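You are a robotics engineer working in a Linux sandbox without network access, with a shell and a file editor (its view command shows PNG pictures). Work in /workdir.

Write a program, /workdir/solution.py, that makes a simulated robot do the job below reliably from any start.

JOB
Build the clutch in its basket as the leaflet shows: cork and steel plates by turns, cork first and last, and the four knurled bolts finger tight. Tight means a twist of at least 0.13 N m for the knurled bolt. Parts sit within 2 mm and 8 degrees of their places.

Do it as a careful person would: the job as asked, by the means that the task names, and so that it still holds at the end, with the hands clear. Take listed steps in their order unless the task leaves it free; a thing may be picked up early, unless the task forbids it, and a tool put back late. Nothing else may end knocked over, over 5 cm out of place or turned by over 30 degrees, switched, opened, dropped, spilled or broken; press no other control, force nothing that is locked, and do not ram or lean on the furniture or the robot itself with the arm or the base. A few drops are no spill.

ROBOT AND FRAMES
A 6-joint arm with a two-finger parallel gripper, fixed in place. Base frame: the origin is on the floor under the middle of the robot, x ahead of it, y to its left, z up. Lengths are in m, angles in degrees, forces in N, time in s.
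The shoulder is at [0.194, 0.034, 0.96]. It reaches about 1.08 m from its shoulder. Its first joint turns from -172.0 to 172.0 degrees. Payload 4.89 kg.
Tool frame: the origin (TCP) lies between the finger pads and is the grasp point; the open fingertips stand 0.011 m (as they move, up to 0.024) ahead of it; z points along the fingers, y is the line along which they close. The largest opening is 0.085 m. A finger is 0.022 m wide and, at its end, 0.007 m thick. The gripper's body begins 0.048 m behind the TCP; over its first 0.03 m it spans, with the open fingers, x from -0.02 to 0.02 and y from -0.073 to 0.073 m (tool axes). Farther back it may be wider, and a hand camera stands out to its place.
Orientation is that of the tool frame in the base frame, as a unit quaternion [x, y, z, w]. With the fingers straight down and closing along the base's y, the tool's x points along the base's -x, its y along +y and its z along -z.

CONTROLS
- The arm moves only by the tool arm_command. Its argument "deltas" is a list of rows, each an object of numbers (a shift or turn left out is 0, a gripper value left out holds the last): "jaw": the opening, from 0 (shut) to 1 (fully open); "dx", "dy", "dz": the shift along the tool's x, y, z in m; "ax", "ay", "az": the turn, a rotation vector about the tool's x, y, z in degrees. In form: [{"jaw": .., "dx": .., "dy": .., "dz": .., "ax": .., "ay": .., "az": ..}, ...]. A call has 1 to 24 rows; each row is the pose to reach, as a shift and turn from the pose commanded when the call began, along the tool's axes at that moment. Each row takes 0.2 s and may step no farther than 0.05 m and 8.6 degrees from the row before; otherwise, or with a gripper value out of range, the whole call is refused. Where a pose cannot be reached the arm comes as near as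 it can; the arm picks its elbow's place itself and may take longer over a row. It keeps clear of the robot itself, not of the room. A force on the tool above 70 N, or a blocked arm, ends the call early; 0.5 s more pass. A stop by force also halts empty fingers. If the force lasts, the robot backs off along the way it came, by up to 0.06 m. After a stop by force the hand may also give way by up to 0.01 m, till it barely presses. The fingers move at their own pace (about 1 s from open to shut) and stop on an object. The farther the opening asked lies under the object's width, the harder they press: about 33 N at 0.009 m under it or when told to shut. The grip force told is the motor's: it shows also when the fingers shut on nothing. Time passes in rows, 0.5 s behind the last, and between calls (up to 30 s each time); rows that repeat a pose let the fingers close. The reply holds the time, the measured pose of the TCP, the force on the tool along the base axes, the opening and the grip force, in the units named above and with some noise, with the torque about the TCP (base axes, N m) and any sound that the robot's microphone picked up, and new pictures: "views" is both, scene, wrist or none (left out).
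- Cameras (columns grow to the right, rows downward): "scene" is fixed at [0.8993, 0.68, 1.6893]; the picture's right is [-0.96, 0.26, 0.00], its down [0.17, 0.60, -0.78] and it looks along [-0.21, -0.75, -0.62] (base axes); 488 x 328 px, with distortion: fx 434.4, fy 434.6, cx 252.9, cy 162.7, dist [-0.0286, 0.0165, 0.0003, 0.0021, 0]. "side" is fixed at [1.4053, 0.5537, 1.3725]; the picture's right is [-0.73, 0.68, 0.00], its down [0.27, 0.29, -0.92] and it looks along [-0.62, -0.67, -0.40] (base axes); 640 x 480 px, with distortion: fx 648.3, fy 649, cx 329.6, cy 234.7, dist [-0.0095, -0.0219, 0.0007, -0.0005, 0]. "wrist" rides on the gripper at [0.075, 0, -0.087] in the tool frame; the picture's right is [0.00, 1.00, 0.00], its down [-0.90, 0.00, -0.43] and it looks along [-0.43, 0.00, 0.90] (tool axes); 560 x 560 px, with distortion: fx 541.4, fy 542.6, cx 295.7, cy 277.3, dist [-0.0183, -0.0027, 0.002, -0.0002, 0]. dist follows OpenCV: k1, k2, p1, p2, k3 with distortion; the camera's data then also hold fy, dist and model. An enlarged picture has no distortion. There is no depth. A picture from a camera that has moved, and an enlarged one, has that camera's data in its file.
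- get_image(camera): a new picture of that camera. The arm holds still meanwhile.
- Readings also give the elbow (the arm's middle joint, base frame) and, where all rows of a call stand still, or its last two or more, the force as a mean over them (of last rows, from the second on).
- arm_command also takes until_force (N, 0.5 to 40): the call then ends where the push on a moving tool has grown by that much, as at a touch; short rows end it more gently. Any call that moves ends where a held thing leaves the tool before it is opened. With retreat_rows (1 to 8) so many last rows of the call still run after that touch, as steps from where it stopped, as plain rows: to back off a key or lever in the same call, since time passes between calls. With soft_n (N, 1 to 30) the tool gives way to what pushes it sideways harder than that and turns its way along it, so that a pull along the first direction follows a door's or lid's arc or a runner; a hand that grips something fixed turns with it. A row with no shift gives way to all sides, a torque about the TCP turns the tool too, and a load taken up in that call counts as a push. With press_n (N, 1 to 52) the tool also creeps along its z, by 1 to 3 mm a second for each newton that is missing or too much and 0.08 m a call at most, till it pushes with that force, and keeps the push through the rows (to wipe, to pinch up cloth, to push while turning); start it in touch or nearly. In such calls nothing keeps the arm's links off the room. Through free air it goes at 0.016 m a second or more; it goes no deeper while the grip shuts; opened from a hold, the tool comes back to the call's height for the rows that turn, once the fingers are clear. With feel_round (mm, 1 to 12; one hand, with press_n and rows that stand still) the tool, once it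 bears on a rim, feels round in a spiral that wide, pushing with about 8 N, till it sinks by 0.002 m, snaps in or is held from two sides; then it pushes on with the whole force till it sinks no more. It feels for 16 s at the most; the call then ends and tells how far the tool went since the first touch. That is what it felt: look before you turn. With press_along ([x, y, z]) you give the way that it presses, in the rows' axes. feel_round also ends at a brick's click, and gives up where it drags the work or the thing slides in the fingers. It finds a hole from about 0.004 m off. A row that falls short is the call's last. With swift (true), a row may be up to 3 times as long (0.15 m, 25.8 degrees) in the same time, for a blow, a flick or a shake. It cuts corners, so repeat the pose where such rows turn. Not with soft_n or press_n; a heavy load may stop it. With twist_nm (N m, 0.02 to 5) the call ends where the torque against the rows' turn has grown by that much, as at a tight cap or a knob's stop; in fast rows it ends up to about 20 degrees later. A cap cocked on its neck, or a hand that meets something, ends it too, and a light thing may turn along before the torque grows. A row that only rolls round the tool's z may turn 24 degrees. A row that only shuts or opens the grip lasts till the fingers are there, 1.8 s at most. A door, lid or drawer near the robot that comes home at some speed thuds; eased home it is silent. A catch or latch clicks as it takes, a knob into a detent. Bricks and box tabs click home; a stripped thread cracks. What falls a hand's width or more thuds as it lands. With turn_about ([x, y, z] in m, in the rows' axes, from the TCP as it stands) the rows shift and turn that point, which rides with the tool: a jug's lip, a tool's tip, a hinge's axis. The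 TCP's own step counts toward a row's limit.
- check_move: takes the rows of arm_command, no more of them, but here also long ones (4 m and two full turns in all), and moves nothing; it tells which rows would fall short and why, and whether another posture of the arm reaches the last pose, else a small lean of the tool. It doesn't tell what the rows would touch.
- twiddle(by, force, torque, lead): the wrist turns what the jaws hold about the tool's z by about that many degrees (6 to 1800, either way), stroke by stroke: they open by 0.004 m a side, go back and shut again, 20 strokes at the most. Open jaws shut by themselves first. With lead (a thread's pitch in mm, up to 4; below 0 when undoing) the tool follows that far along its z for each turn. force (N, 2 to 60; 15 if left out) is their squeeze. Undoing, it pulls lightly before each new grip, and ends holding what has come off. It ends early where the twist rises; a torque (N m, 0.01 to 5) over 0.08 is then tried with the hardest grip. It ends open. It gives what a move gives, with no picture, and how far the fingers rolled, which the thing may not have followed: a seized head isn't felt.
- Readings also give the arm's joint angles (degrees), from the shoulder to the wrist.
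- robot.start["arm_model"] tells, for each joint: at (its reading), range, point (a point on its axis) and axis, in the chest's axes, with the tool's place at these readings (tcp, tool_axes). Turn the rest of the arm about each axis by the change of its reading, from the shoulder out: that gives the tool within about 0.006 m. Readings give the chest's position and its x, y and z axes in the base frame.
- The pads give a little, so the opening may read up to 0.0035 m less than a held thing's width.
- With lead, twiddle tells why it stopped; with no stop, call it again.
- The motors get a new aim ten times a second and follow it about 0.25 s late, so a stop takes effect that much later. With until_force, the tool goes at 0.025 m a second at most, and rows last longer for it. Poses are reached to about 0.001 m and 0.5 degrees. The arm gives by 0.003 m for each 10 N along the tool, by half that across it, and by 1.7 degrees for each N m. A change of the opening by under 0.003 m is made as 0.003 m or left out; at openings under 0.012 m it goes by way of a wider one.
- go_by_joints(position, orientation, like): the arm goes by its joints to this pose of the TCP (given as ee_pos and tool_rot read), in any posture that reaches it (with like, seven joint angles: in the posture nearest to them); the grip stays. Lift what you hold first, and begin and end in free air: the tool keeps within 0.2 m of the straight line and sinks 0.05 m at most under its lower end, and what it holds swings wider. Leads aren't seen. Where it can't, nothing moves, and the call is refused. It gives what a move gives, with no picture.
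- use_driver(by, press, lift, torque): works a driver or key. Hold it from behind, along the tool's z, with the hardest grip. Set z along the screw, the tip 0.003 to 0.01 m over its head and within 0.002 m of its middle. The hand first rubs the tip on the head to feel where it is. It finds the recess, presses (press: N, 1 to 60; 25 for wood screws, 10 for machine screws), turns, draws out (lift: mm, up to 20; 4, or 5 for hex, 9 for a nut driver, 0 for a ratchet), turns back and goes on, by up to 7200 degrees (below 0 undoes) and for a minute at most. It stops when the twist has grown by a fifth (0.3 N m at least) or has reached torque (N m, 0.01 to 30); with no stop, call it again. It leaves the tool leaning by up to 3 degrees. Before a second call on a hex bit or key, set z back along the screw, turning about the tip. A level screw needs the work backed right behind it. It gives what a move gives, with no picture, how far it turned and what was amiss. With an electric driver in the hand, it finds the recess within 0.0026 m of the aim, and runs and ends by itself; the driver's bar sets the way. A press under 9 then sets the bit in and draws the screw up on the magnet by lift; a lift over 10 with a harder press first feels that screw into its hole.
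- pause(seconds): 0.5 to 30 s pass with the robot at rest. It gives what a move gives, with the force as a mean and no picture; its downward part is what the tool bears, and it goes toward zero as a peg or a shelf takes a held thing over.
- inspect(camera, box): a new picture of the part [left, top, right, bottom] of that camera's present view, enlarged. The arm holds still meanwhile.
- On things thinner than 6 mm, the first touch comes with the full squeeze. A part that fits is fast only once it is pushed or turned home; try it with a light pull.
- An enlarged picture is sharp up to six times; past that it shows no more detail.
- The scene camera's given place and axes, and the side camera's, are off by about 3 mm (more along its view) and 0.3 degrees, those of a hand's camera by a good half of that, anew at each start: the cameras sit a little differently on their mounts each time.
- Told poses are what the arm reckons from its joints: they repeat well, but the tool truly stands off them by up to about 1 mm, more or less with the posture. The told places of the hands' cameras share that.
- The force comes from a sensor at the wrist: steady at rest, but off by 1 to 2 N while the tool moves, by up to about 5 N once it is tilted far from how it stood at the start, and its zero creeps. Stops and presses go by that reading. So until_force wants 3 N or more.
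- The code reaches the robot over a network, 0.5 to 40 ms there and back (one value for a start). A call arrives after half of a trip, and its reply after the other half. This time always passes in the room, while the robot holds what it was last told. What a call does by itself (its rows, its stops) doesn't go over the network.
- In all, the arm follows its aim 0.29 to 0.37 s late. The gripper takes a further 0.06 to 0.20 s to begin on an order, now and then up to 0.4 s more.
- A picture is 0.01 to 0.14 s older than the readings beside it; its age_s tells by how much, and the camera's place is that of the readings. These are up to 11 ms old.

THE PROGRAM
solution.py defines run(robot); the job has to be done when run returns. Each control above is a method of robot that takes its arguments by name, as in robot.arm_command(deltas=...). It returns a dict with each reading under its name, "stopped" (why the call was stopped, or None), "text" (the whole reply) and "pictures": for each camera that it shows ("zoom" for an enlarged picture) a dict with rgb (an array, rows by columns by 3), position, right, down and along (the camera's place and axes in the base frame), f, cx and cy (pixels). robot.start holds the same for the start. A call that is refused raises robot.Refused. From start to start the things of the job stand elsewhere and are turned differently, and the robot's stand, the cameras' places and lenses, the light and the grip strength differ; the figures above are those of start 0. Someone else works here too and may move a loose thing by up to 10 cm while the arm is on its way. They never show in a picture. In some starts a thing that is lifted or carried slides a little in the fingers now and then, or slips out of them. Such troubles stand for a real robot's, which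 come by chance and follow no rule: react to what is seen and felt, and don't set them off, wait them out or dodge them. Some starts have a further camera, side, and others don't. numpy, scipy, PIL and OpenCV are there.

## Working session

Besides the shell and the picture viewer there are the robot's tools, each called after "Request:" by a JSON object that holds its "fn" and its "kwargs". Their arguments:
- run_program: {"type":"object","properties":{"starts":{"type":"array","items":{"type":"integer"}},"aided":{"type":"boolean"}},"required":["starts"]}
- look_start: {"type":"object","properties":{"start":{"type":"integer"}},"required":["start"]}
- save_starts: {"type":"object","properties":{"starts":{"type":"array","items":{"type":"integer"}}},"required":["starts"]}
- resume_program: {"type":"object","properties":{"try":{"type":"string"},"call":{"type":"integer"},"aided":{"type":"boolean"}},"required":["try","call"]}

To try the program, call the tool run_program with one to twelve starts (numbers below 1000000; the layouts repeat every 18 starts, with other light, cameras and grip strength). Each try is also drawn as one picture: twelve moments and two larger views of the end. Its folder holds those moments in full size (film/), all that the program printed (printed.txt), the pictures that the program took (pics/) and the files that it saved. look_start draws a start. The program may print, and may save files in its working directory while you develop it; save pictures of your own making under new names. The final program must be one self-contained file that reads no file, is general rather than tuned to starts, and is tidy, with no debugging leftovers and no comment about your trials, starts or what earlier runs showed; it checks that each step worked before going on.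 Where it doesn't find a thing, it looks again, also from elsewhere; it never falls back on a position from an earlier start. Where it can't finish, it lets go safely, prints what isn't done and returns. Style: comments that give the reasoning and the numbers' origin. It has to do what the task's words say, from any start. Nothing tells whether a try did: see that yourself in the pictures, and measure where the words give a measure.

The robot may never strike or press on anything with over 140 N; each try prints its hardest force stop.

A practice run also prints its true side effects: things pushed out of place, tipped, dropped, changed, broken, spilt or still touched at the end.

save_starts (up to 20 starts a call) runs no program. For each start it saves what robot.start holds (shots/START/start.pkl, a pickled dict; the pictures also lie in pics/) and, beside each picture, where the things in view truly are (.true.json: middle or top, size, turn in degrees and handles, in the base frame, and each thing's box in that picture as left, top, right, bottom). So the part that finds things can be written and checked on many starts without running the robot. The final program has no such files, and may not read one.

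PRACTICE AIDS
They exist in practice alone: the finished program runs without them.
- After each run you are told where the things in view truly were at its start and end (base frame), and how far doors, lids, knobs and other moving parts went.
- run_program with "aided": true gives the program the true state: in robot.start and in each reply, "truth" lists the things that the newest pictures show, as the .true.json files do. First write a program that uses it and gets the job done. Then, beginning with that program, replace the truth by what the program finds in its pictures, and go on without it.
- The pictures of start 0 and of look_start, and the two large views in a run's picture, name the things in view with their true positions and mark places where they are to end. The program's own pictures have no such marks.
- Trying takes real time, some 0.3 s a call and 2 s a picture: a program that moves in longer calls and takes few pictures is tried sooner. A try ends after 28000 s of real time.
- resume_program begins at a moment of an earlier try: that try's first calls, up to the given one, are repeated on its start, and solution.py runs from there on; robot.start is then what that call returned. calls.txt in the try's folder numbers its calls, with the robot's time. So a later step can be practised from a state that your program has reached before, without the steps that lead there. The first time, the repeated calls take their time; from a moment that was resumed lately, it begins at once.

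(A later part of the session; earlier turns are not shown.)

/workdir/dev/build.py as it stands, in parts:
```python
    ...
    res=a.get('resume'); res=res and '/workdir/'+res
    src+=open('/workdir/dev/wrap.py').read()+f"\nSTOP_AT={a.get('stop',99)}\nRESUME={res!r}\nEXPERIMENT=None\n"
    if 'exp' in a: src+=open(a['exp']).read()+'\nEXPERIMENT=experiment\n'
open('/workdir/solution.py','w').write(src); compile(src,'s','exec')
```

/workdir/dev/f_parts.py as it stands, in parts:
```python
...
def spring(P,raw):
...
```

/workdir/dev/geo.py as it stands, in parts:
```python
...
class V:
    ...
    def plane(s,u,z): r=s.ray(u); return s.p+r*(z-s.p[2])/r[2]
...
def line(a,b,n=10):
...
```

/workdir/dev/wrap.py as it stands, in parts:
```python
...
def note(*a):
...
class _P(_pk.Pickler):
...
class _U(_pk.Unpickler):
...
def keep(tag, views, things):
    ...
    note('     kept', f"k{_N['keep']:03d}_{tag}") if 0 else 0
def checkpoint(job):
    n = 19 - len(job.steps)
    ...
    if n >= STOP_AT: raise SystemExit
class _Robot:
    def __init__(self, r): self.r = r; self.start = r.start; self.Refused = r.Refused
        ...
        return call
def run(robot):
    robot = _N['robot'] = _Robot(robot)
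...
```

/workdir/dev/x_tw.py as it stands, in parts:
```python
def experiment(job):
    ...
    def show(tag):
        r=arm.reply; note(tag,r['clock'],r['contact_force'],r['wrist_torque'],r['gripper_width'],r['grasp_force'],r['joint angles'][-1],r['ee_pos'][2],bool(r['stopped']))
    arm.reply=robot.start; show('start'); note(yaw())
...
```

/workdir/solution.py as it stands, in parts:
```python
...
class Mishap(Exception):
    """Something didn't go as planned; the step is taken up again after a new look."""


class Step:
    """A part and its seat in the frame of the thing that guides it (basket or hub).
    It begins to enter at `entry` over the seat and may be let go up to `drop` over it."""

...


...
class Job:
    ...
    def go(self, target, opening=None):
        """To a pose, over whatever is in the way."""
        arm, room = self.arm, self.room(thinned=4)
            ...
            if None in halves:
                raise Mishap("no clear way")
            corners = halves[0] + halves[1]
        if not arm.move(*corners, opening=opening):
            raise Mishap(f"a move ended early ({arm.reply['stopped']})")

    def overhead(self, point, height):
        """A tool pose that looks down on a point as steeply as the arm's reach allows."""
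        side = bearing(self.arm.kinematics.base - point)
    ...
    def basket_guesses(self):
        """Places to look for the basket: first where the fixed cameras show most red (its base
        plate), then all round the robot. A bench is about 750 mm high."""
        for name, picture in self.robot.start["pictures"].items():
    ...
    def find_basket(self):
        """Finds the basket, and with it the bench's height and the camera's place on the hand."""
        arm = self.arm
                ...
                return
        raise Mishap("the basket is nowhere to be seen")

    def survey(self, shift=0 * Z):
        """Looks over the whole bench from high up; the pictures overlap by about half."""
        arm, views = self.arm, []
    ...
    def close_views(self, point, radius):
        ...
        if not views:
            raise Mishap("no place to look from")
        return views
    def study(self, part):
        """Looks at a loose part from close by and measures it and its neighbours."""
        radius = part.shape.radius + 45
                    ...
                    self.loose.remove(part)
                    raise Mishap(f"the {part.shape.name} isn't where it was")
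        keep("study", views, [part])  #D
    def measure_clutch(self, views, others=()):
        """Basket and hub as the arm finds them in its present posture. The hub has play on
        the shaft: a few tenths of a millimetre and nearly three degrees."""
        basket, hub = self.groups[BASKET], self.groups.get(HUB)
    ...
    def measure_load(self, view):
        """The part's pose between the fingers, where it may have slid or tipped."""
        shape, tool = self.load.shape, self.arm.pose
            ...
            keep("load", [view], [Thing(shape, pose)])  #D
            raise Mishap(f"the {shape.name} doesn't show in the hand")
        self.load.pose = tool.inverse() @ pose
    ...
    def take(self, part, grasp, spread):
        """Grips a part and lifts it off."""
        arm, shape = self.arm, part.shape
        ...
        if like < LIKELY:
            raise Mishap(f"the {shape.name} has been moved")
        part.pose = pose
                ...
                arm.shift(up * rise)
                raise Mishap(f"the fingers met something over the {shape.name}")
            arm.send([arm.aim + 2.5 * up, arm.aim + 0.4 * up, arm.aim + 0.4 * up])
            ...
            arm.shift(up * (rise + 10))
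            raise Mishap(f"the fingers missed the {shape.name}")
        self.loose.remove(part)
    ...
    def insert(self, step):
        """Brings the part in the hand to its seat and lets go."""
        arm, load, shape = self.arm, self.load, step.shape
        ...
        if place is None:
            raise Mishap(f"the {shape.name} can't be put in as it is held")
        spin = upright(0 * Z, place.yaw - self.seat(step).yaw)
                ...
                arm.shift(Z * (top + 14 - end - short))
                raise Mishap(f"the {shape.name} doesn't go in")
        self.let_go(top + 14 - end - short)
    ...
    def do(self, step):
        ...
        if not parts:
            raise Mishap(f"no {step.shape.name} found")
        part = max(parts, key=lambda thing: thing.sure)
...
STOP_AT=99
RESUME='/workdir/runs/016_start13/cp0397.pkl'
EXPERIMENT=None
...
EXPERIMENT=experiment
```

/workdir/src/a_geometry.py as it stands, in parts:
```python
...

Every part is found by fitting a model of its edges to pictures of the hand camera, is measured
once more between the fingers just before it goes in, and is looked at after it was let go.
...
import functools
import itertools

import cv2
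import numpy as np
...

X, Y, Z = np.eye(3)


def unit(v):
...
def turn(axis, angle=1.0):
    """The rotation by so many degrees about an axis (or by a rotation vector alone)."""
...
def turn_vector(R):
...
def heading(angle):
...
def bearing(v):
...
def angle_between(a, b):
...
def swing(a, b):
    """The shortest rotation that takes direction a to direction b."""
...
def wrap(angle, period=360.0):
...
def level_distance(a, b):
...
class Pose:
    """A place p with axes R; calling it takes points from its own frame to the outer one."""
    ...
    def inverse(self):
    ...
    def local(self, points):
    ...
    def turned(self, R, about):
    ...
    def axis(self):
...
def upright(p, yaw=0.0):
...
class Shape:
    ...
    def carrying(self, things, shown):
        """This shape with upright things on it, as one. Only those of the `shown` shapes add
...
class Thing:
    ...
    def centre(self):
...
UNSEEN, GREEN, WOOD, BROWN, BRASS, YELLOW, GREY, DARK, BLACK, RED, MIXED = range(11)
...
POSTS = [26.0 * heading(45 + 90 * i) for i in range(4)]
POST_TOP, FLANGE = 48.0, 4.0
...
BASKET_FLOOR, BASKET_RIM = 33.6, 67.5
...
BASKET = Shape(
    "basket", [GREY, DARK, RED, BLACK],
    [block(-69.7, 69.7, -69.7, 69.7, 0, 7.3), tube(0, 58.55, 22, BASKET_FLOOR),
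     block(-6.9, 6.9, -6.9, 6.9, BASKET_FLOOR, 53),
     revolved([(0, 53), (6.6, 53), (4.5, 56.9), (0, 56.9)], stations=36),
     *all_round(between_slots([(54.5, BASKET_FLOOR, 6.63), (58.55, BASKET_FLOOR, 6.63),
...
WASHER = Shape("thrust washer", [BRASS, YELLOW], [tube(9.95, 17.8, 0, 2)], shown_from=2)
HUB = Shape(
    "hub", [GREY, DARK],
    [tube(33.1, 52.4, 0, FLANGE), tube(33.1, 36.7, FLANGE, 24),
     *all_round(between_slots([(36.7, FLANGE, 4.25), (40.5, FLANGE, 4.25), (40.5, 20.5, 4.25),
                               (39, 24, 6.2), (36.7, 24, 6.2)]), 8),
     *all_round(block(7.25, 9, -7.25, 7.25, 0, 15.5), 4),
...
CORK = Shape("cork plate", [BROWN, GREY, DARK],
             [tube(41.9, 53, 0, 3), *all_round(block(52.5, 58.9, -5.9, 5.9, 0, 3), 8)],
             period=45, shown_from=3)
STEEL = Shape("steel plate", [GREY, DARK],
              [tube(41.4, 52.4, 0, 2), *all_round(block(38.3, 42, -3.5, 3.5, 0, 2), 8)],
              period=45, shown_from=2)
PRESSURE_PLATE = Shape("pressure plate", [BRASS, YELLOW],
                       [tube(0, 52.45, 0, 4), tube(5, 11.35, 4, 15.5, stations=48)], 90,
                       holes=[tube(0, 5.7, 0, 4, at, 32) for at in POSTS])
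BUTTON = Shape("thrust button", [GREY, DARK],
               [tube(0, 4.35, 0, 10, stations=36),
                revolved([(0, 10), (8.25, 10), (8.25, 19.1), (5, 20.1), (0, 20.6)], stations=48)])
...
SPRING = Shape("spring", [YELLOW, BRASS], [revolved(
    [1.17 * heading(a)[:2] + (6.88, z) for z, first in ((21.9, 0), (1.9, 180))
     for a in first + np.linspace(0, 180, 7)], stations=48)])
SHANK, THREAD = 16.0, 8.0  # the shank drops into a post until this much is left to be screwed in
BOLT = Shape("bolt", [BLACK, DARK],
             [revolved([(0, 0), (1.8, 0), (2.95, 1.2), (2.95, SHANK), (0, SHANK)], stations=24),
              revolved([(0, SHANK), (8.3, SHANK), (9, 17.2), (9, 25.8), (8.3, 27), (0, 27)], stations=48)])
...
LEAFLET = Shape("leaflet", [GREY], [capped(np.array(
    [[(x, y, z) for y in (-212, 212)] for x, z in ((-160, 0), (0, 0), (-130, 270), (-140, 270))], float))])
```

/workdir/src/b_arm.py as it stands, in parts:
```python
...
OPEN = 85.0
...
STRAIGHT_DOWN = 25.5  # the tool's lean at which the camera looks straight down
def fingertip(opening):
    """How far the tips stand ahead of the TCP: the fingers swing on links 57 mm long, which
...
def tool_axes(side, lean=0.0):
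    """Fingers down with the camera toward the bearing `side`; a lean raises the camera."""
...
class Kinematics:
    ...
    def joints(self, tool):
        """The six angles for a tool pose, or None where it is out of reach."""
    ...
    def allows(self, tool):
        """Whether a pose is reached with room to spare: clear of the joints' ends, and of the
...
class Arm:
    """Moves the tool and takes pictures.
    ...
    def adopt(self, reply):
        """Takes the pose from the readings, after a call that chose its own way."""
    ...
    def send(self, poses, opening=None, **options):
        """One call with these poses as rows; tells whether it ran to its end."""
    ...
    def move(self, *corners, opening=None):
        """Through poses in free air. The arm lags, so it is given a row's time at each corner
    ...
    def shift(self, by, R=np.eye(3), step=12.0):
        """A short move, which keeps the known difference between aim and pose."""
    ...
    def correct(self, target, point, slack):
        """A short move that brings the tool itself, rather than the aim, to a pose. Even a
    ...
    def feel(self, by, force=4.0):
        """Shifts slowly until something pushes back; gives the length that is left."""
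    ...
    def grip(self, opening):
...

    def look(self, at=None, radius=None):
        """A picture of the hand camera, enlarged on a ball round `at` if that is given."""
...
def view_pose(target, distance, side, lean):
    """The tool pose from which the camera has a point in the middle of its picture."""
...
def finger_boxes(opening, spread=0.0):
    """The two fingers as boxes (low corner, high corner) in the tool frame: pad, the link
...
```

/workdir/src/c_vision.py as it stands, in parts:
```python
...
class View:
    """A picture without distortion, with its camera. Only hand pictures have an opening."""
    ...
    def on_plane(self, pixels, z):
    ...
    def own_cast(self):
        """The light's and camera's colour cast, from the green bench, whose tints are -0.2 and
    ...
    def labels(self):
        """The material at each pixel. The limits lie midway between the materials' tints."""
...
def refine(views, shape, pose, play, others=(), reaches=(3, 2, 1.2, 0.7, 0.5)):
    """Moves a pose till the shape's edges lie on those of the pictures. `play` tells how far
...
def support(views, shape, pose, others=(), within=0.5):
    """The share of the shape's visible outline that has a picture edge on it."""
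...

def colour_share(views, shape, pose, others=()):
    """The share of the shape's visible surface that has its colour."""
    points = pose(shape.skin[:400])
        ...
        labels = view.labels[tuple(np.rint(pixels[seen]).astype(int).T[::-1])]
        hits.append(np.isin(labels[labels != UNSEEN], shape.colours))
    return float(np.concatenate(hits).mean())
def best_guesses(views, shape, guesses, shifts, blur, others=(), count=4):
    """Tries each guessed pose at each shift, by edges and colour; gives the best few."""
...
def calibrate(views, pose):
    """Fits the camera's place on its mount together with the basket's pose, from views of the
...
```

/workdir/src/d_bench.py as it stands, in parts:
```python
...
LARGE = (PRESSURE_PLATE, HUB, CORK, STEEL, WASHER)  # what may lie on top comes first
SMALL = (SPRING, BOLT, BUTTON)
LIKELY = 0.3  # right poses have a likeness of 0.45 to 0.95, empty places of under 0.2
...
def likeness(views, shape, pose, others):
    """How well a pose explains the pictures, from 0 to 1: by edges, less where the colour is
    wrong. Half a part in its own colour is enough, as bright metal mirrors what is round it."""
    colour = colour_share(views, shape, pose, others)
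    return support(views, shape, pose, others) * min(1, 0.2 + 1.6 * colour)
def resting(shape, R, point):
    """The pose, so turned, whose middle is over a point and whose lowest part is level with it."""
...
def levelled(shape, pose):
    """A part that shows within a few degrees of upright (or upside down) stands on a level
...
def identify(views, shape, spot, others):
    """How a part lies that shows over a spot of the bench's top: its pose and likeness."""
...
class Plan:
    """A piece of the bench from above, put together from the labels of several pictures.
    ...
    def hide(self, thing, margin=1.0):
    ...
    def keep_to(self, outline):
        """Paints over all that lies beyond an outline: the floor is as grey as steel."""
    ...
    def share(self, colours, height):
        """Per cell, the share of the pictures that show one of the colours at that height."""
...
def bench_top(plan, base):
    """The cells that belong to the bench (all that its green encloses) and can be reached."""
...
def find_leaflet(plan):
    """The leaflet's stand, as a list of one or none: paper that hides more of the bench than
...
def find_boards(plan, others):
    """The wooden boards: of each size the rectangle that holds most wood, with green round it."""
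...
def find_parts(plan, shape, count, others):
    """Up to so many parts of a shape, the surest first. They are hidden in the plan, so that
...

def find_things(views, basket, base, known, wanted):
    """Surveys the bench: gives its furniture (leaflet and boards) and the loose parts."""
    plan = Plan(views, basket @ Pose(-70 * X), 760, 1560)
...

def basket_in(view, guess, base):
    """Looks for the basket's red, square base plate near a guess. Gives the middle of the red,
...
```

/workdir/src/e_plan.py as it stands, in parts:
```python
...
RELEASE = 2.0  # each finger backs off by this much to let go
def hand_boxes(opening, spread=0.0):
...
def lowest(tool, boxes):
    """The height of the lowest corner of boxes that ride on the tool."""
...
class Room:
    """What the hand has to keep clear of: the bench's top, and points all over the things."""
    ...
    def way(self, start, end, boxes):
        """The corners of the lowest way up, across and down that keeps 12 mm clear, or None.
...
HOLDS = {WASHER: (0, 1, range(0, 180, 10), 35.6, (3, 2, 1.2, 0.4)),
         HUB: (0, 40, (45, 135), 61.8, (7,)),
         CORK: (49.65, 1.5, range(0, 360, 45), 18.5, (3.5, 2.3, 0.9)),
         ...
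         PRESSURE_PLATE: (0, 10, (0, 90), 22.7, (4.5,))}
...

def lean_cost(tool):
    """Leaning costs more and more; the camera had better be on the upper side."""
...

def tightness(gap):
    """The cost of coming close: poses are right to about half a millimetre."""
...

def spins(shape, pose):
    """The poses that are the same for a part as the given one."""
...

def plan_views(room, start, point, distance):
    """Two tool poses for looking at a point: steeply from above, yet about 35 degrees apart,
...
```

```bash
cd /workdir && df -h . | tail -1 && python3 - <<'EOF'
def sub(p,old,new):
    s=open(p).read(); assert s.count(old)==1,(p,old,s.count(old)); open(p,'w').write(s.replace(old,new))
def between(p,a,b,new):
    s=open(p).read(); i=s.index(a); j=s.index(b,i) if b else len(s); open(p,'w').write(s[:i]+new+s[j:])
sub('src/a_geometry.py','SHANK, THREAD = 16.0, 8.0  # the shank drops into a post until this much is left to be screwed in\n',
 '# An M6 bolt drops 8 mm into its post; six turns then bring its head down on the spring.\nSHANK, LEAD_IN, THREAD, PITCH = 16.0, 8.0, 6.0, 1.0\n')
sub('src/b_arm.py','''    def look(self, at=None''','''    def roll(self, angle, opening, sink=0.0):
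        """Sets the fingers, then rolls about the tool's z while sinking along it. Such rows may
        turn 24 degrees each. Tells whether the call ran to its end."""
        count = int(np.ceil(abs(angle) / 24))
        rows = [{"jaw": opening / OPEN, "az": angle * i / count, "dz": sink * i / count / 1000}
                for i in range(count + 1)]
        self.adopt(self.robot.arm_command(deltas=rows))
        return not self.reply["stopped"]

    def look(self, at=None''')
sub('src/c_vision.py','''def colour_share(views, shape, pose, others=()):
    """The share of the shape's visible surface that has its colour."""''','''def colour_share(views, shape, pose, others, colours):
    """The share of the shape's visible surface that has one of the colours."""''')
sub('src/c_vision.py','np.isin(labels[labels != UNSEEN], shape.colours)','np.isin(labels[labels != UNSEEN], colours)')
sub('src/d_bench.py','colour_share(views, shape, pose, others)','colour_share(views, shape, pose, others, shape.colours)')
between('src/d_bench.py','def find_things(','def basket_in','''def bare_spots(plan, top):
    """Spots of the bench's top, each with the radius within which all is green."""
    green = np.uint8(cv2.blur(plan.share([GREEN], 0), (3, 3)) > 0.5) * top
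    clear = plan.CELL * cv2.distanceTransform(green, cv2.DIST_L2, 5)
    return [(plan.place(cell), clear[tuple(cell)]) for cell in 6 * np.argwhere(clear[::6, ::6] > 30)]


def find_things(views, basket, base, known, wanted):
    """Surveys the bench: gives its furniture (leaflet and boards), the loose parts and the
    bare spots."""
    plan = Plan(views, basket @ Pose(-70 * X), 760, 1560)
    top = bench_top(plan, base)
    plan.keep_to(top)
    bare = bare_spots(plan, top)
    for thing in known:
        plan.hide(thing)
    furniture = find_leaflet(plan)
    for thing in furniture:
        plan.hide(thing, 6)
    furniture += find_boards(plan, known)
    loose = []
    for shape in LARGE + SMALL:
        if wanted[shape]:
            loose += find_parts(plan, shape, wanted[shape], known + loose)
    return furniture, loose, bare


def lies_on(upper, lower):
    """Whether, seen from above, one thing hides a piece of the other."""
    if upper is lower or level_distance(upper.centre, lower.centre) > 130:
        return False
    a, b = upper.skin, lower.skin
    gap, below = cKDTree(b[:, :2]).query(a[:, :2], distance_upper_bound=1.2)
    over = np.isfinite(gap)
    return over.sum() > 5 and np.mean(a[over, 2] - b[below[over], 2]) > 1


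''')
between('src/e_plan.py','def lean_cost(','def tightness','''def lean_cost(up):
    """Leaning costs more and more, and the camera had better be on the upper side.
    `up` is the upright direction in the tool's axes, or several of them."""
    return (np.degrees(np.arccos(np.clip(-up[..., 2], -1, 1))) / 10) ** 2 + 6 * np.maximum(0, -up[..., 0])


''')
between('src/e_plan.py','def spins(','def plan_views','''def flipped(shape, pose):
    return pose.turned(turn(pose.R[:, 0], 180), pose(shape.middle))


def spins(shape, pose):
    """The poses that are the same for a part as the given one."""
    ends = [pose, flipped(shape, pose)] if shape is SPRING else [pose]
    return [end @ upright(0 * Z, a) for end in ends for a in range(0, 360, shape.period or 15)]


def plan_release(room, start, hold, width, places):
    """Of the places for a part that is held so, the one that is best to reach and to let go
    at, coming from the tool pose `start`; gives cost and place."""
    kinematics, boxes = room.kinematics, hand_boxes(width, RELEASE)
    roll, options = kinematics.joints(start)[5], []
    for place in places:
        tool = place @ hold
        if tool.axis[2] < -0.45 and kinematics.allows(tool) and kinematics.allows(tool + 80 * Z):
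            options.append((lean_cost(tool.R[2]) + abs(kinematics.joints(tool)[5] - roll) / 90, place))
    best = np.inf, None
    for cost, place in sorted(options, key=first):
        if cost < best[0]:
            best = min(best, (cost + tightness(room.gap(place @ hold, boxes, 3)), place), key=first)
    return best


def plan_grasp(room, part, places):
    """The best grasp by which a part can be taken from where it is to one of the places, with
    the fingers' spread for taking it; or None."""
    if not places:
        return None
    ups, options = np.array([place.R[2] for place in places]), []
    for grasp in grasps(part):
        arrival = lean_cost(ups @ grasp.tool.R).min()
        options.append((grasp.cost + lean_cost(part.pose.R[2] @ grasp.tool.R) + arrival, arrival, grasp))
    best_cost, best = 90, None
    for least, arrival, grasp in sorted(options, key=first):
        if least >= best_cost - 1:
            break
        tool = part.pose @ grasp.tool
        if not room.kinematics.allows(tool + 70 * Z):
            continue
        tight, spread = min((tightness(room.gap(tool, hand_boxes(grasp.width, spread), 3)) + extra, spread)
                            for spread, extra in ((4.5, 0), (2, 3)))
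        if least + tight < best_cost - 1:
            cost = least + tight - arrival + plan_release(room, tool, grasp.tool, grasp.width, places)[0]
            if cost < best_cost:
                best_cost, best = cost, (grasp, spread)
    note("   grasp cost", round(best_cost, 1), "of", len(options))  #D
    return best


''')
sub('src/a_geometry.py','import itertools\n','import itertools\nimport operator\n')
sub('src/a_geometry.py','X, Y, Z = np.eye(3)\n','X, Y, Z = np.eye(3)\nfirst = operator.itemgetter(0)\n')
EOF
cat > src/f_job.py <<'EOF'


# --------------------------------------------------------------------------------------------
# The job
# --------------------------------------------------------------------------------------------

ATTEMPTS = 8  # at each step
STROKE = 330.0  # the wrist's last joint turns 175 degrees to either side
# The twists (N m) asked for in turn, each with the turn allowed for it. The job wants 0.13;
# a weak grip slips on the head a little under 0.2, so lower ones follow the first.
TWISTS = ((0.22, 400), (0.17, 150), (0.17, 300), (0.15, 150), (0.15, 300))


class Mishap(Exception):
    """Something didn't go as planned; the step is taken up again after a new look."""


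class Step:
    """A part and its seat in the frame of the thing that guides it (basket or hub).
    It begins to enter at `entry` over the seat and may be let go up to `drop` over it."""

    def __init__(self, shape, guide, seat, entry, drop):
        self.shape, self.guide, self.seat, self.entry, self.drop = shape, guide, Pose(seat), entry, drop


def leaflet_steps():
    foot = BASKET_FLOOR + WASHER.height
    steps = [Step(WASHER, BASKET, BASKET_FLOOR * Z, 57 - BASKET_FLOOR, 4),
             Step(HUB, BASKET, foot * Z, BASKET_RIM - foot, 0)]
    height = FLANGE
    for shape in [CORK, STEEL] * 3 + [CORK]:
        # The fingers can't follow a plate into the basket; it slides the rest of the way.
        rim = BASKET_RIM - foot - height
        guide, seat = (BASKET, foot + height) if shape is CORK else (HUB, height)
        steps.append(Step(shape, guide, seat * Z, rim + 3, rim + 3.5))
        height += shape.height
    steps.append(Step(PRESSURE_PLATE, HUB, height * Z, POST_TOP - height, 0))
    steps.append(Step(BUTTON, HUB, (height + PRESSURE_PLATE.height - 10) * Z, 10, 5))
    steps += [Step(SPRING, HUB, post + (height + 4) * Z, POST_TOP - height - 4, 5) for post in POSTS]
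    # The bolts go in crosswise, so that the plate is drawn down evenly.
    steps += [Step(BOLT, HUB, POSTS[i] + (POST_TOP - LEAD_IN) * Z, LEAD_IN + 2, 3) for i in (0, 2, 1, 3)]
    return steps


class Job:
    def __init__(self, robot):
        self.robot, self.arm = robot, Arm(robot)
        self.steps = leaflet_steps()  # those still to do
        self.groups = {}  # basket and hub, each as one thing with what it carries
        self.built = {BASKET: [], HUB: []}  # what they carry, in their own frames
        self.furniture, self.loose, self.bare = [], [], []
        self.load = None  # the part in the hand, in the tool frame

    # ---- what is where ----

    @property
    def basket(self):
        return self.groups[BASKET].pose

    @property
    def clutch(self):
        return list(self.groups.values())

    def room(self, without=None, thinned=1):
        things = self.clutch + self.furniture + [t for t in self.loose if t is not without]
        return Room(self.arm.kinematics, self.basket.p[2], things, thinned)

    def seat(self, step):
        return self.groups[step.guide].pose @ step.seat

    def others(self, part):
        return self.clutch + [thing for thing in self.loose if thing is not part]

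    def resting_places(self, shape, tilt, lift):
        """Poses for laying a part down on the two roomiest spots of bare bench that are in easy
        reach. A tilted part has its upper end toward the robot, from where it is easy to take."""
        base = self.arm.kinematics.base
        taken = cKDTree(np.concatenate([t.skin[:, :2] for t in self.clutch + self.furniture + self.loose]))
        spots = [(min(clear, taken.query(spot[:2])[0]) - shape.radius, spot) for spot, clear in self.bare]
        spots = sorted(((0.15 * abs(level_distance(spot, base) - 650) - min(clear, 70), spot)
                        for clear, spot in spots if clear > 6), key=first)
        places = []
        for _ in range(2):
            if spots:
                spot = spots[0][1]
                spots = [other for other in spots if level_distance(other[1], spot) > 100]
                for aside in range(-90, 91, 45):
                    R = turn(heading(bearing(base - spot) + 90 + aside), tilt) @ turn(Z, aside)
                    places += spins(shape, resting(shape, R, spot + lift * Z))
        return places

    # ---- moving ----

    def go(self, target, opening=None):
        """To a pose, over whatever is in the way."""
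        arm, room = self.arm, self.room(thinned=4)
        boxes = hand_boxes(arm.opening) if opening is None else \
            np.concatenate([hand_boxes(arm.opening), hand_boxes(opening)])
        if self.load:
            skin = self.load.skin
            boxes = np.concatenate([boxes, [[skin.min(0), skin.max(0)]]])
        corners = room.way(arm.aim, target, boxes)
        if corners is None:
            home = Pose(self.basket.p + 200 * Z, tool_axes(self.basket.yaw))
            halves = room.way(arm.aim, home, boxes), room.way(home, target, boxes)
            if None in halves:
                raise Mishap("no clear way")
            corners = halves[0] + halves[1]
        if not arm.move(*corners, opening=opening):
            raise Mishap(f"a move ended early ({arm.reply['stopped']})")

    def withdraw(self):
        """Straight up, till the fingers are over the leaflet, the tallest thing on the bench."""
        arm = self.arm
        if self.groups:
            arm.move(arm.aim + Z * max(0, self.basket.p[2] + LEAFLET.height + 30 - arm.aim.p[2]))

    def overhead(self, point, height):
        """A tool pose that looks down on a point as steeply as the arm's reach allows."""
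        side = bearing(self.arm.kinematics.base - point)
        for lean in range(25, -30, -10):
            tool = view_pose(point, height / np.cos(np.radians(STRAIGHT_DOWN - lean)), side, lean)
            if self.arm.kinematics.allows(tool):
                return tool
        return None

    # ---- looking ----

    def basket_guesses(self):
        """Places to look for the basket: first where the fixed cameras show most red (its base
        plate), then all round the robot. A bench is about 750 mm high."""
        for name, picture in self.robot.start["pictures"].items():
            if name != "wrist":
                view = View(picture)
                red = cv2.GaussianBlur(np.float32(view.labels == RED), (0, 0), view.f / 40)
                yield view.on_plane(np.array(np.unravel_index(red.argmax(), red.shape)[::-1]), 750)
        base = self.arm.kinematics.base
        for aside, far in itertools.product((0, 22, -22, 44, -44, 66, -66), (550, 780)):
            yield (base + far * heading(bearing(self.arm.aim.p - base) + aside)) * [1, 1, 0] + 750 * Z

    def spot_basket(self, guess):
        """The basket's rough pose from one look at a guess, or a second at the red it shows."""
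        for _ in range(2):
            tool = self.overhead(guess, 430)
            if tool is None or not self.arm.move(tool, opening=OPEN):
                return None
            guess, basket = basket_in(self.arm.look(), guess, self.arm.kinematics.base)
            if basket:
                return basket
        return None

    def find_basket(self):
        """Finds the basket, and with it the bench's height and the camera's place on the hand."""
        arm = self.arm
        for basket in filter(None, map(self.spot_basket, self.basket_guesses())):
            views, middle = [], basket(40 * Z)
            for side, lean in (0, 25), (-100, 25), (-100, 0), (0, -15), (0, 0), (100, 0), (100, 25):
                tool = view_pose(middle, 210, basket.yaw + side, lean)
                if arm.kinematics.allows(tool) and arm.move(tool):
                    views.append(arm.look(middle, 95))
            for _ in range(2):
                for view in views:
                    view.camera = view.told
                basket, mount = calibrate(views, basket)
            note("basket", basket.p.round(1), round(basket.yaw, 1), mount.p.round(2), turn_vector(mount.R).round(2), support(views, BASKET, basket))  #D
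            if support(views, BASKET, basket) > 0.4:
                arm.mount, self.groups[BASKET] = mount, Thing(BASKET, basket)
                return
        raise Mishap("the basket is nowhere to be seen")

    def survey(self, shift):
        """Looks over the whole bench from high up; the pictures overlap by about half."""
        arm, views = self.arm, []
        self.withdraw()
        for x, y in [(100, y) for y in (110, 330, 550)] + [(-100, y) for y in range(550, -551, -220)] \
                + [(100, y) for y in (-550, -330, -110)]:
            tool = self.overhead(self.basket(shift + [x, y, 0]), 460)
            if tool is not None and arm.move(tool, opening=OPEN):
                views.append(arm.look())
        arm.cast = np.median([view.own_cast() for view in views], 0)
        for view in views:
            view.cast = arm.cast
        wanted = collections.Counter(step.shape for step in self.steps)
        self.furniture, self.loose, self.bare = find_things(
            views, self.basket, arm.kinematics.base, self.clutch, wanted)
        note("survey", len(views), "furniture", len(self.furniture), "missing", {s.name: n for s, n in (wanted - collections.Counter(t.shape for t in self.loose)).items()})  #D
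        keep("survey", views, self.furniture + self.loose)  #D

    def close_views(self, point, radius):
        views = []
        for tool in plan_views(self.room(thinned=4), self.arm.aim, point, 235):
            self.go(tool, OPEN)
            views.append(self.arm.look(point, radius))
        if not views:
            raise Mishap("no place to look from")
        return views

    def study(self, part):
        """Looks at a loose part from close by and measures it and its neighbours."""
        radius = part.shape.radius + 45
        views = self.close_views(part.centre, radius)
        for thing in sorted(self.loose, key=lambda thing: (LARGE + SMALL).index(thing.shape)):
            if thing is part or level_distance(thing.centre, part.centre) < radius + thing.shape.radius / 2:
                others = self.others(thing)
                fits = [refine(views, thing.shape, thing.pose, (4, 4, 6, 4), others)]
                if thing.shape in SMALL or likeness(views, thing.shape, fits[0], others) < 0.55:
                    spot = np.append(thing.centre[:2], self.basket.p[2])
                    pose, _ = identify(views, thing.shape, spot, others)
                    fits.append(refine(views, thing.shape, pose, (2, 2, 6, 4), others, (1.2, 0.7, 0.5)))
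                like, pose = max(((likeness(views, thing.shape, pose, others), pose) for pose in fits), key=first)
                note("  study" if thing is part else "   beside", thing.shape.name, round(like, 2), pose(thing.shape.middle).round(1), (pose(thing.shape.middle) - thing.centre).round(1), "tilt", round(angle_between(pose.axis, Z), 1))  #D
                if like > LIKELY:
                    thing.pose = levelled(thing.shape, pose)
                    if thing is part:
                        part.sure = like
                elif thing is part:
                    keep("lost", views, [part])  #D
                    self.loose.remove(part)
                    raise Mishap(f"the {part.shape.name} isn't where it was")
        keep("study", views, [part])  #D

    def measure_clutch(self, views, others=()):
        """Basket and hub as the arm finds them in its present posture. The hub has play on
        the shaft: a few tenths of a millimetre and nearly three degrees."""
        basket, hub = self.groups[BASKET], self.groups.get(HUB)
        pose = refine(views, basket.shape, basket.pose, (0.7, 0.3, 0.02, 0.2),
                      [*others, hub] if hub else others, (1.5, 0.8, 0.5))
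        if hub:
            hub.pose = refine(views, hub.shape, pose @ basket.pose.inverse() @ hub.pose,
                              (0.3, 0.02, 0.02, 1.5), [*others, basket], (2, 1.2, 0.7, 0.5))
        basket.pose = pose

    def measure_load(self, view):
        """The part's pose between the fingers, where it may have slid or tipped."""
        shape, tool = self.load.shape, self.arm.pose
        pose = tool @ self.load.pose
        play = (0.15, 0.15, 0.3, 0.3) if shape in SMALL else (1.5, 1.0, 3, 3)
        fits = [refine([view], shape, pose, play, (), (0.7, 0.4) if shape in SMALL else (2, 1.2, 0.7, 0.4))]
        unmoved = likeness([view], shape, fits[0], ())
        if unmoved < 0.5:
            tips = tool(Z * fingertip(self.arm.opening))
            guesses = [pose.turned(turn(tool.R[:, 1], a), tips) for a in range(-32, 33, 4)]
            shifts = np.array([tool.R @ [x, 0, z] for x in range(-10, 11) for z in range(-4, 9)])
            fits += [refine([view], shape, guess, (1.5, 1.5, 4, 4), (), (2, 1.2, 0.7, 0.4))
                     for guess in best_guesses([view], shape, guesses, shifts, 0.8)]
        like, pose = max(((likeness([view], shape, pose, ()), pose) for pose in fits), key=first)
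        note("  unmoved", round(unmoved, 2), "best", round(like, 2)) if len(fits) > 1 else 0  #D
        if like < unmoved + 0.15:
            like, pose = unmoved, fits[0]
        change = self.load.pose.inverse() @ tool.inverse() @ pose  #D
        note("  load", round(like, 2), "moved", (tool.local(pose(shape.middle)) - self.load.centre).round(2), (tool.R.T @ pose.R @ turn_vector(change.R)).round(1))  #D
        if like < LIKELY:
            keep("load", [view], [Thing(shape, pose)])  #D
            raise Mishap(f"the {shape.name} doesn't show in the hand")
        self.load.pose = tool.inverse() @ pose

    def in_seat(self, step):
        """Looks whether the step's part sits in its seat; gives its pose there, or None."""
        shape = step.shape
        views = self.close_views(self.seat(step)(shape.middle), 72)
        self.measure_clutch(views, [Thing(shape, self.seat(step))])
        seat = self.seat(step)
        if shape is BOLT:
            seat, = best_guesses(views, BOLT, [seat], np.outer(np.arange(-THREAD, 0.1, 0.5), Z), 0.6, self.clutch, 1)
        pose = refine(views, shape, seat, (1, 2, 2, 2), self.clutch)
        like, off = likeness(views, shape, pose, self.clutch), seat.inverse() @ pose
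        # The plates' rims lie over each other, so only the colour tells which kind is on top.
        if shape in (CORK, STEEL) and (colour_share(views, shape, pose, self.clutch, [BROWN]) > 0.25) != (shape is CORK):
            like = 0
        note("  seat", round(like, 2), (self.seat(step).inverse() @ pose).p.round(2), turn_vector(off.R).round(1))  #D
        keep("seat", views, [Thing(shape, pose)])  #D
        if like < 0.45 or abs(off.p).max() > 2 or angle_between(pose.axis, Z) > (6 if shape in SMALL else 2):
            return None
        return upright(pose.p, pose.yaw)

    # ---- handling ----

    def take(self, part, grasp, spread):
        """Grips a part and lifts it off."""
        arm, shape = self.arm, part.shape
        tool = part.pose @ grasp.tool
        # The fingers come down as steeply as they can while passing the part on both sides.
        closing = tool.R[:, 1]
        up = unit(Z - closing * closing[2])
        rise = part.skin[:, 2].max() - lowest(tool, finger_boxes(grasp.width)) + 4
        self.go(tool + up * (rise + 10), grasp.width + 2 * spread)

        # A last look shows whether the part is still there, and takes out the arm's own error.
        view = arm.look(part.centre, shape.radius + 15)
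        others = self.others(part)
        pose = levelled(shape, refine([view], shape, part.pose, (2, 0.2, 0.3, 2), others, (2.5, 1.5, 0.8, 0.5)))
        like = likeness([view], shape, pose, others)
        note("  hover", round(like, 2), (pose(shape.middle) - part.centre).round(2), "lean", round(angle_between(tool.axis, -Z)), "spread", spread)  #D
        keep("hover", [view], [Thing(shape, pose)])  #D
        if like < max(LIKELY, part.sure / 2):
            raise Mishap(f"the {shape.name} has been moved")
        part.pose = pose
        arm.correct(pose @ grasp.tool + up * rise, Z * fingertip(grasp.width), 1.5)
        short = arm.feel(-up * rise)
        if arm.reply["stopped"]:
            if short > 1.5:
                note("  blocked", short)  #D
                arm.shift(up * rise)
                raise Mishap(f"the fingers met something over the {shape.name}")
            arm.send([arm.aim + 2.5 * up, arm.aim + 0.4 * up, arm.aim + 0.4 * up])
        arm.grip(0)
        note("  gripped", round(arm.opening, 1), "of", grasp.width, "short", round(short, 2), arm.reply["contact_force"], arm.reply["grasp_force"])  #D
        if not -4.5 < arm.opening - grasp.width < 2.5:
            arm.grip(max(arm.opening, grasp.width) + 2 * spread)
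            arm.shift(up * (rise + 10))
            raise Mishap(f"the fingers missed the {shape.name}")
        self.loose.remove(part)
        self.load = Thing(shape, arm.pose.inverse() @ pose)
        if shape in SMALL:
            # The pads have drawn its cylinder into their middle plane.
            held = self.load.pose
            middle = held(Z * np.mean(BARRELS[shape][:2]))
            held = held.turned(swing(held.axis, held.axis * [1, 0, 1]), middle) + -Y * middle[1]
            # Of a spring's two like ends, the one toward the hand counts as its top.
            self.load.pose = flipped(shape, held) if shape is SPRING and held.axis[2] > 0 else held
        arm.shift(Z * (20 if shape in SMALL else 12))
        self.check_grip()

    def holding(self):
        """Whether there is a part in the hand; without it the fingers close much farther."""
        if self.load:
            shape = self.load.shape
            if self.arm.opening < (BARRELS[shape][2] if shape in SMALL else HOLDS[shape][3]) - 6:
                self.load = None
        return self.load is not None

    def check_grip(self):
        if not self.holding():
            raise Mishap("a part slipped out of the fingers")

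    def let_go(self, rise):
        arm = self.arm
        arm.grip(arm.opening + 2 * RELEASE + 1.5)  # the pads spring back by 1.5 mm
        self.load = None
        arm.shift(Z * rise)

    def set_down(self):
        """Lays the part in the hand on the bare bench, as gently as its hold allows."""
        arm, load = self.arm, self.load
        for tilt, lift in ((90, 1), (90, 4), (55, 1), (30, 1)) if load.shape in SMALL else ((0, 1), (0, 4), (0, 12)):
            _, place = plan_release(self.room(), arm.aim, load.pose.inverse(), arm.opening,
                                    self.resting_places(load.shape, tilt, lift))
            if place:
                break
        else:
            raise Mishap(f"no place to lay the {load.shape.name} down")
        self.go(place @ load.pose.inverse() + 15 * Z)
        self.check_grip()
        short = arm.feel(-(15 + lift + 1) * Z, 3)
        note("  set down", load.shape.name, tilt, lift, place.p.round(), "short", round(short, 1))  #D
        self.loose.append(Thing(load.shape, arm.pose @ load.pose))
        self.let_go(25)

    def move_aside(self, part):
        """Lays a part elsewhere: off another one, or so that it can be taken properly."""
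        places = self.resting_places(part.shape, *((90, 1) if part.shape in SMALL else (0, 4)))
        plan = plan_grasp(self.room(part), part, places)
        if plan is None:
            raise Mishap(f"no way to take the {part.shape.name}")
        self.take(part, *plan)
        self.set_down()

    def topmost(self, part):
        """The part itself if nothing lies on it, else the top one of the heap."""
        for _ in self.loose:
            part = next((thing for thing in self.loose if lies_on(thing, part)), part)
        return part

    def fetch(self, step, attempt):
        """Takes a part for the step, in a hold by which it can be put in."""
        for _ in range(4):
            parts = sorted((thing for thing in self.loose if thing.shape is step.shape),
                           key=lambda thing: (self.topmost(thing) is not thing, -thing.sure))
            if not parts:
                raise Mishap(f"no {step.shape.name} found")
            part = parts[attempt // 2 % len(parts)]  # one that gives trouble twice is left for later
            self.study(part)
            top = self.topmost(part)
            if top is part:
                plan = plan_grasp(self.room(part), part, spins(step.shape, self.seat(step) + step.drop * Z))
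                if plan:
                    return self.take(part, *plan)
            else:
                self.study(top)
            self.move_aside(top)
        raise Mishap(f"the {step.shape.name} can't be taken properly")

    def insert(self, step):
        """Brings the part in the hand to its seat and lets go."""
        arm, load, shape = self.arm, self.load, step.shape
        _, place = plan_release(self.room(), arm.aim, load.pose.inverse(), arm.opening,
                                spins(shape, self.seat(step) + step.drop * Z))
        if place is None:
            raise Mishap(f"the {shape.name} can't be put in as it is held")
        spin = upright(0 * Z, place.yaw - self.seat(step).yaw)

        def tool_at(height):
            return (self.seat(step) + height * Z) @ spin @ load.pose.inverse()

        def aim_by_picture():
            """Measures part and seat in one picture; tells whether they are in line."""
            self.check_grip()
            view = arm.look((arm.pose @ load.pose)(Z * (4 if shape in SMALL else 0)), shape.radius + 24)
            self.measure_load(view)
            held = Thing(shape, arm.pose @ load.pose)
            self.measure_clutch([view], [held])
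            keep("aim", [view], [held, *self.clutch])  #D
            off = (self.seat(step) @ spin).inverse() @ held.pose
            note("  aim", off.p.round(2), turn_vector(off.R).round(1))  #D
            return level_distance(off.p, 0 * Z) < 1.2 and np.linalg.norm(turn_vector(off.R)) < 1.6

        clear = max(step.entry, max(thing.skin[:, 2].max() for thing in self.clutch) - self.seat(step).p[2]) + 14
        self.go(tool_at(clear))
        aim_by_picture()
        # The pads fix a part's place across the fingers; where it may be wrong is along them.
        for aside in (0, 0, 1.5, -1.5, 3, -3):
            for height in step.entry + np.array([6, 9, 6, 9]):
                arm.correct(tool_at(height), load.pose.p, 1.2)
                if aim_by_picture():
                    break
            room, boxes = self.room(), hand_boxes(arm.opening)
            end = next((h for h in np.arange(-2, step.drop, 0.5) if room.gap(tool_at(h), boxes, 1) > 0.45), step.drop)
            arm.correct(tool_at(step.entry + 2) + aside * unit(np.cross(arm.pose.R[:, 1], Z)), load.pose.p, 3)
            if end < step.entry + 1.5:
                end += arm.feel(Z * (end - step.entry - 2))
            note("  end", round(end, 1), "drop", step.drop, bool(arm.reply["stopped"]), arm.reply["contact_force"])  #D
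            self.check_grip()
            if end < step.drop + 1.5:
                return self.let_go(clear - end)
            arm.shift(Z * (step.entry + 4 - end))
        arm.shift(Z * (clear - step.entry - 4))
        raise Mishap(f"the {shape.name} doesn't go in")

    def screw(self, step, bolt):
        """Runs a bolt that stands in its post down and tightens it; gives its new pose."""
        arm, width = self.arm, BARRELS[BOLT][2]
        # The tips stay 4.5 mm over the head's foot, where they clear the neighbouring heads.
        tools = [Pose(bolt(Z * (SHANK + 4.5 + fingertip(width))), tool_axes(a)) for a in range(0, 360, 2)]
        tool = min(tools, key=lambda tool: abs(arm.kinematics.joints(tool)[5] + STROKE / 2))
        self.go(tool + 20 * Z, width + 6)
        seen = refine([arm.look(bolt(BOLT.middle), 35)], BOLT, bolt, (1, 0.2, 0.1, 0.1), self.clutch)
        arm.correct(tool + (seen.p - bolt.p) + 10 * Z, Z * fingertip(width), 0.7)
        if arm.feel(-10 * Z) > 1.5:
            raise Mishap("the fingers met something over the bolt")
        # Long strokes with a light grip till half a turn is left; the twiddle does the rest.
        turns = min(THREAD, THREAD + bolt.p[2] - self.seat(step).p[2]) / PITCH
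        for _ in range(round(turns * 360 / STROKE - 0.5)):
            if not (arm.roll(STROKE, width - 4, PITCH * STROKE / 360) and arm.roll(-STROKE, width + 6)):
                arm.grip(width + 6)
                raise Mishap(f"a turn of the bolt ended early ({arm.reply['stopped']})")
        for twist, angle in TWISTS:
            arm.adopt(self.robot.twiddle(by=angle, force=60, torque=twist, lead=PITCH))
            note("  twiddle", twist, arm.reply["fingers rolled"], arm.reply["strokes"], arm.reply["stopped"])  #D
            tight = "torque asked for" in (arm.reply["stopped"] or "")
            if tight:
                break
        arm.shift(25 * Z)
        bolt = self.in_seat(step)
        if not tight or bolt is None or bolt.p[2] > self.seat(step).p[2] - THREAD + 1.5:
            raise Mishap("the bolt isn't down and tight")
        print(f"bolt tight: the twist reached {twist} N m")
        return bolt

    # ---- the steps ----

    def take_stock(self, step, attempt):
        """After a mishap: frees the hand and looks at everything anew, from other places than
        before. Gives the part's pose if it turns out to be in its seat."""
        if self.holding():
            self.set_down()
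        self.withdraw()
        pose = self.in_seat(step)
        if pose is None:
            self.survey(50 * heading(137 * attempt))
        return pose

    def attempt(self, step, number):
        pose = self.take_stock(step, number) if number else None
        if pose is None:
            self.fetch(step, number)
            self.insert(step)
            pose = self.in_seat(step)
        if pose is None:
            raise Mishap(f"the {step.shape.name} isn't in its seat")
        if step.shape is BOLT:
            pose = self.screw(step, pose)
        if step.shape is HUB:
            self.groups[HUB] = Thing(HUB, pose)
        else:
            group, built = self.groups[step.guide], self.built[step.guide]
            built.append(Thing(step.shape, group.pose.inverse() @ pose))
            group.shape = step.guide.carrying(built, (PRESSURE_PLATE, BOLT))

    def do(self, step):
        for number in range(ATTEMPTS):
            try:
                return self.attempt(step, number)
            except (Mishap, self.robot.Refused) as mishap:
                note("MISHAP", mishap, "k", _N["keep"])  #D
                print(f"{step.shape.name}: {mishap}")
                checkpoint(self, number + 1)  #D
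        raise Mishap(f"gave up on a {step.shape.name}")

    def build(self):
        self.find_basket()
        self.survey(0 * Z)
        while self.steps:
            self.do(self.steps[0])
            self.steps.pop(0)

    def finish(self):
        """Leaves the hand empty and well over the bench."""
        if self.holding():
            try:
                self.set_down()
            except Mishap:
                self.arm.feel(Z * (self.basket.p[2] - self.arm.aim.p[2]), 3)
                self.let_go(25)
        self.withdraw()
EOF
cat > src/z_run.py <<'EOF'


def run(robot):
    job = Job(robot)
    try:
        job.build()
    except (Mishap, robot.Refused) as mishap:
        print(mishap)
    finally:
        job.finish()
    left = ", ".join(step.shape.name for step in job.steps)
    print(f"not done: {left}" if left else "the clutch is built and its four bolts are tight")
EOF
python3 - <<'EOF'
s=open('/workdir/dev/wrap.py').read()
s=s[:s.index('def checkpoint')]+'''def checkpoint(job, attempt=0):
    n = 19 - len(job.steps)
    if not attempt: note(f"== step {n} {job.steps[0].shape.name if job.steps else ''} k{_N['keep']} clock {job.arm.reply['clock']:.0f}")
    with open(f"cp{_N['calls']:04d}.pkl", 'wb') as f: _P(f).dump((job, _N['keep'], attempt))
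    if n >= STOP_AT or attempt >= MAX_ATTEMPT: raise SystemExit
'''+s[s.index('class _Robot'):s.index('def run(robot)')]+'''def _build(job, attempt):
    if not job.groups:
        job.find_basket(); job.survey(0 * Z)
    while job.steps:
        if attempt:
            for number in range(attempt, ATTEMPTS):
                try: job.attempt(job.steps[0], number); break
                except Mishap as m: note("MISHAP", m, "k", _N["keep"]); checkpoint(job, number + 1)
            else: raise SystemExit
            attempt = 0
        else:
            checkpoint(job); job.do(job.steps[0])
        job.steps.pop(0)
    job.finish()
def run(robot):
    import resource
    robot = _N['robot'] = _Robot(robot); attempt = 0
    if RESUME:
        job, _N['keep'], *a = _U(open(RESUME, 'rb')).load(); _N['calls'] = int(RESUME[-8:-4]); attempt = a[0] if a else 0
        job.steps = leaflet_steps()[19 - len(job.steps):]
    else: job = Job(robot)
    try: EXPERIMENT(job) if EXPERIMENT else _build(job, attempt)
    except SystemExit: pass
    except Exception: note(_tb.format_exc()); print(_tb.format_exc()[-150:])
    note('END steps left', len(job.steps), 'clock', job.arm.reply['clock'], 'cpu', round(_time.process_time()), 'MB', resource.getrusage(0).ru_maxrss // 1024)
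    print('steps left', len(job.steps))
'''
open('/workdir/dev/wrap.py','w').write(s)
s=open('/workdir/dev/build.py').read()
s=s.replace('''STOP_AT={a.get('stop',99)}\\n''','''STOP_AT={a.get('stop',99)}\\nMAX_ATTEMPT={a.get('tries',5)}\\n''')
open('/workdir/dev/build.py','w').write(s)
EOF
python3 dev/build.py && grep -n "first" src/*.py | grep -v "key=first" | head
```

```text
/dev/vda        252G  2.5G   79G   4% /
src/a_geometry.py:2:plates by turns (cork first and last), pressure plate, thrust button, four springs, four bolts.
src/a_geometry.py:28:first = operator.itemgetter(0)
src/a_geometry.py:219:        # In random order, so that the first few are a fair sample.
src/a_geometry.py:313:    [1.17 * heading(a)[:2] + (6.88, z) for z, first in ((21.9, 0), (1.9, 180))
src/a_geometry.py:314:     for a in first + np.linspace(0, 180, 7)], stations=48)])
src/b_arm.py:75:        ends the first joint's swing; those angles are check_move's, less 2 degrees."""
src/d_bench.py:7:LARGE = (PRESSURE_PLATE, HUB, CORK, STEEL, WASHER)  # what may lie on top comes first
src/d_bench.py:137:        """The spots of the bench's top over which the shape's mark shows, the clearest first."""
src/d_bench.py:147:        """The pictures that show most of what is round a point, the nearest first."""
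src/d_bench.py:219:    """Up to so many parts of a shape, the surest first. They are hidden in the plan, so that
```

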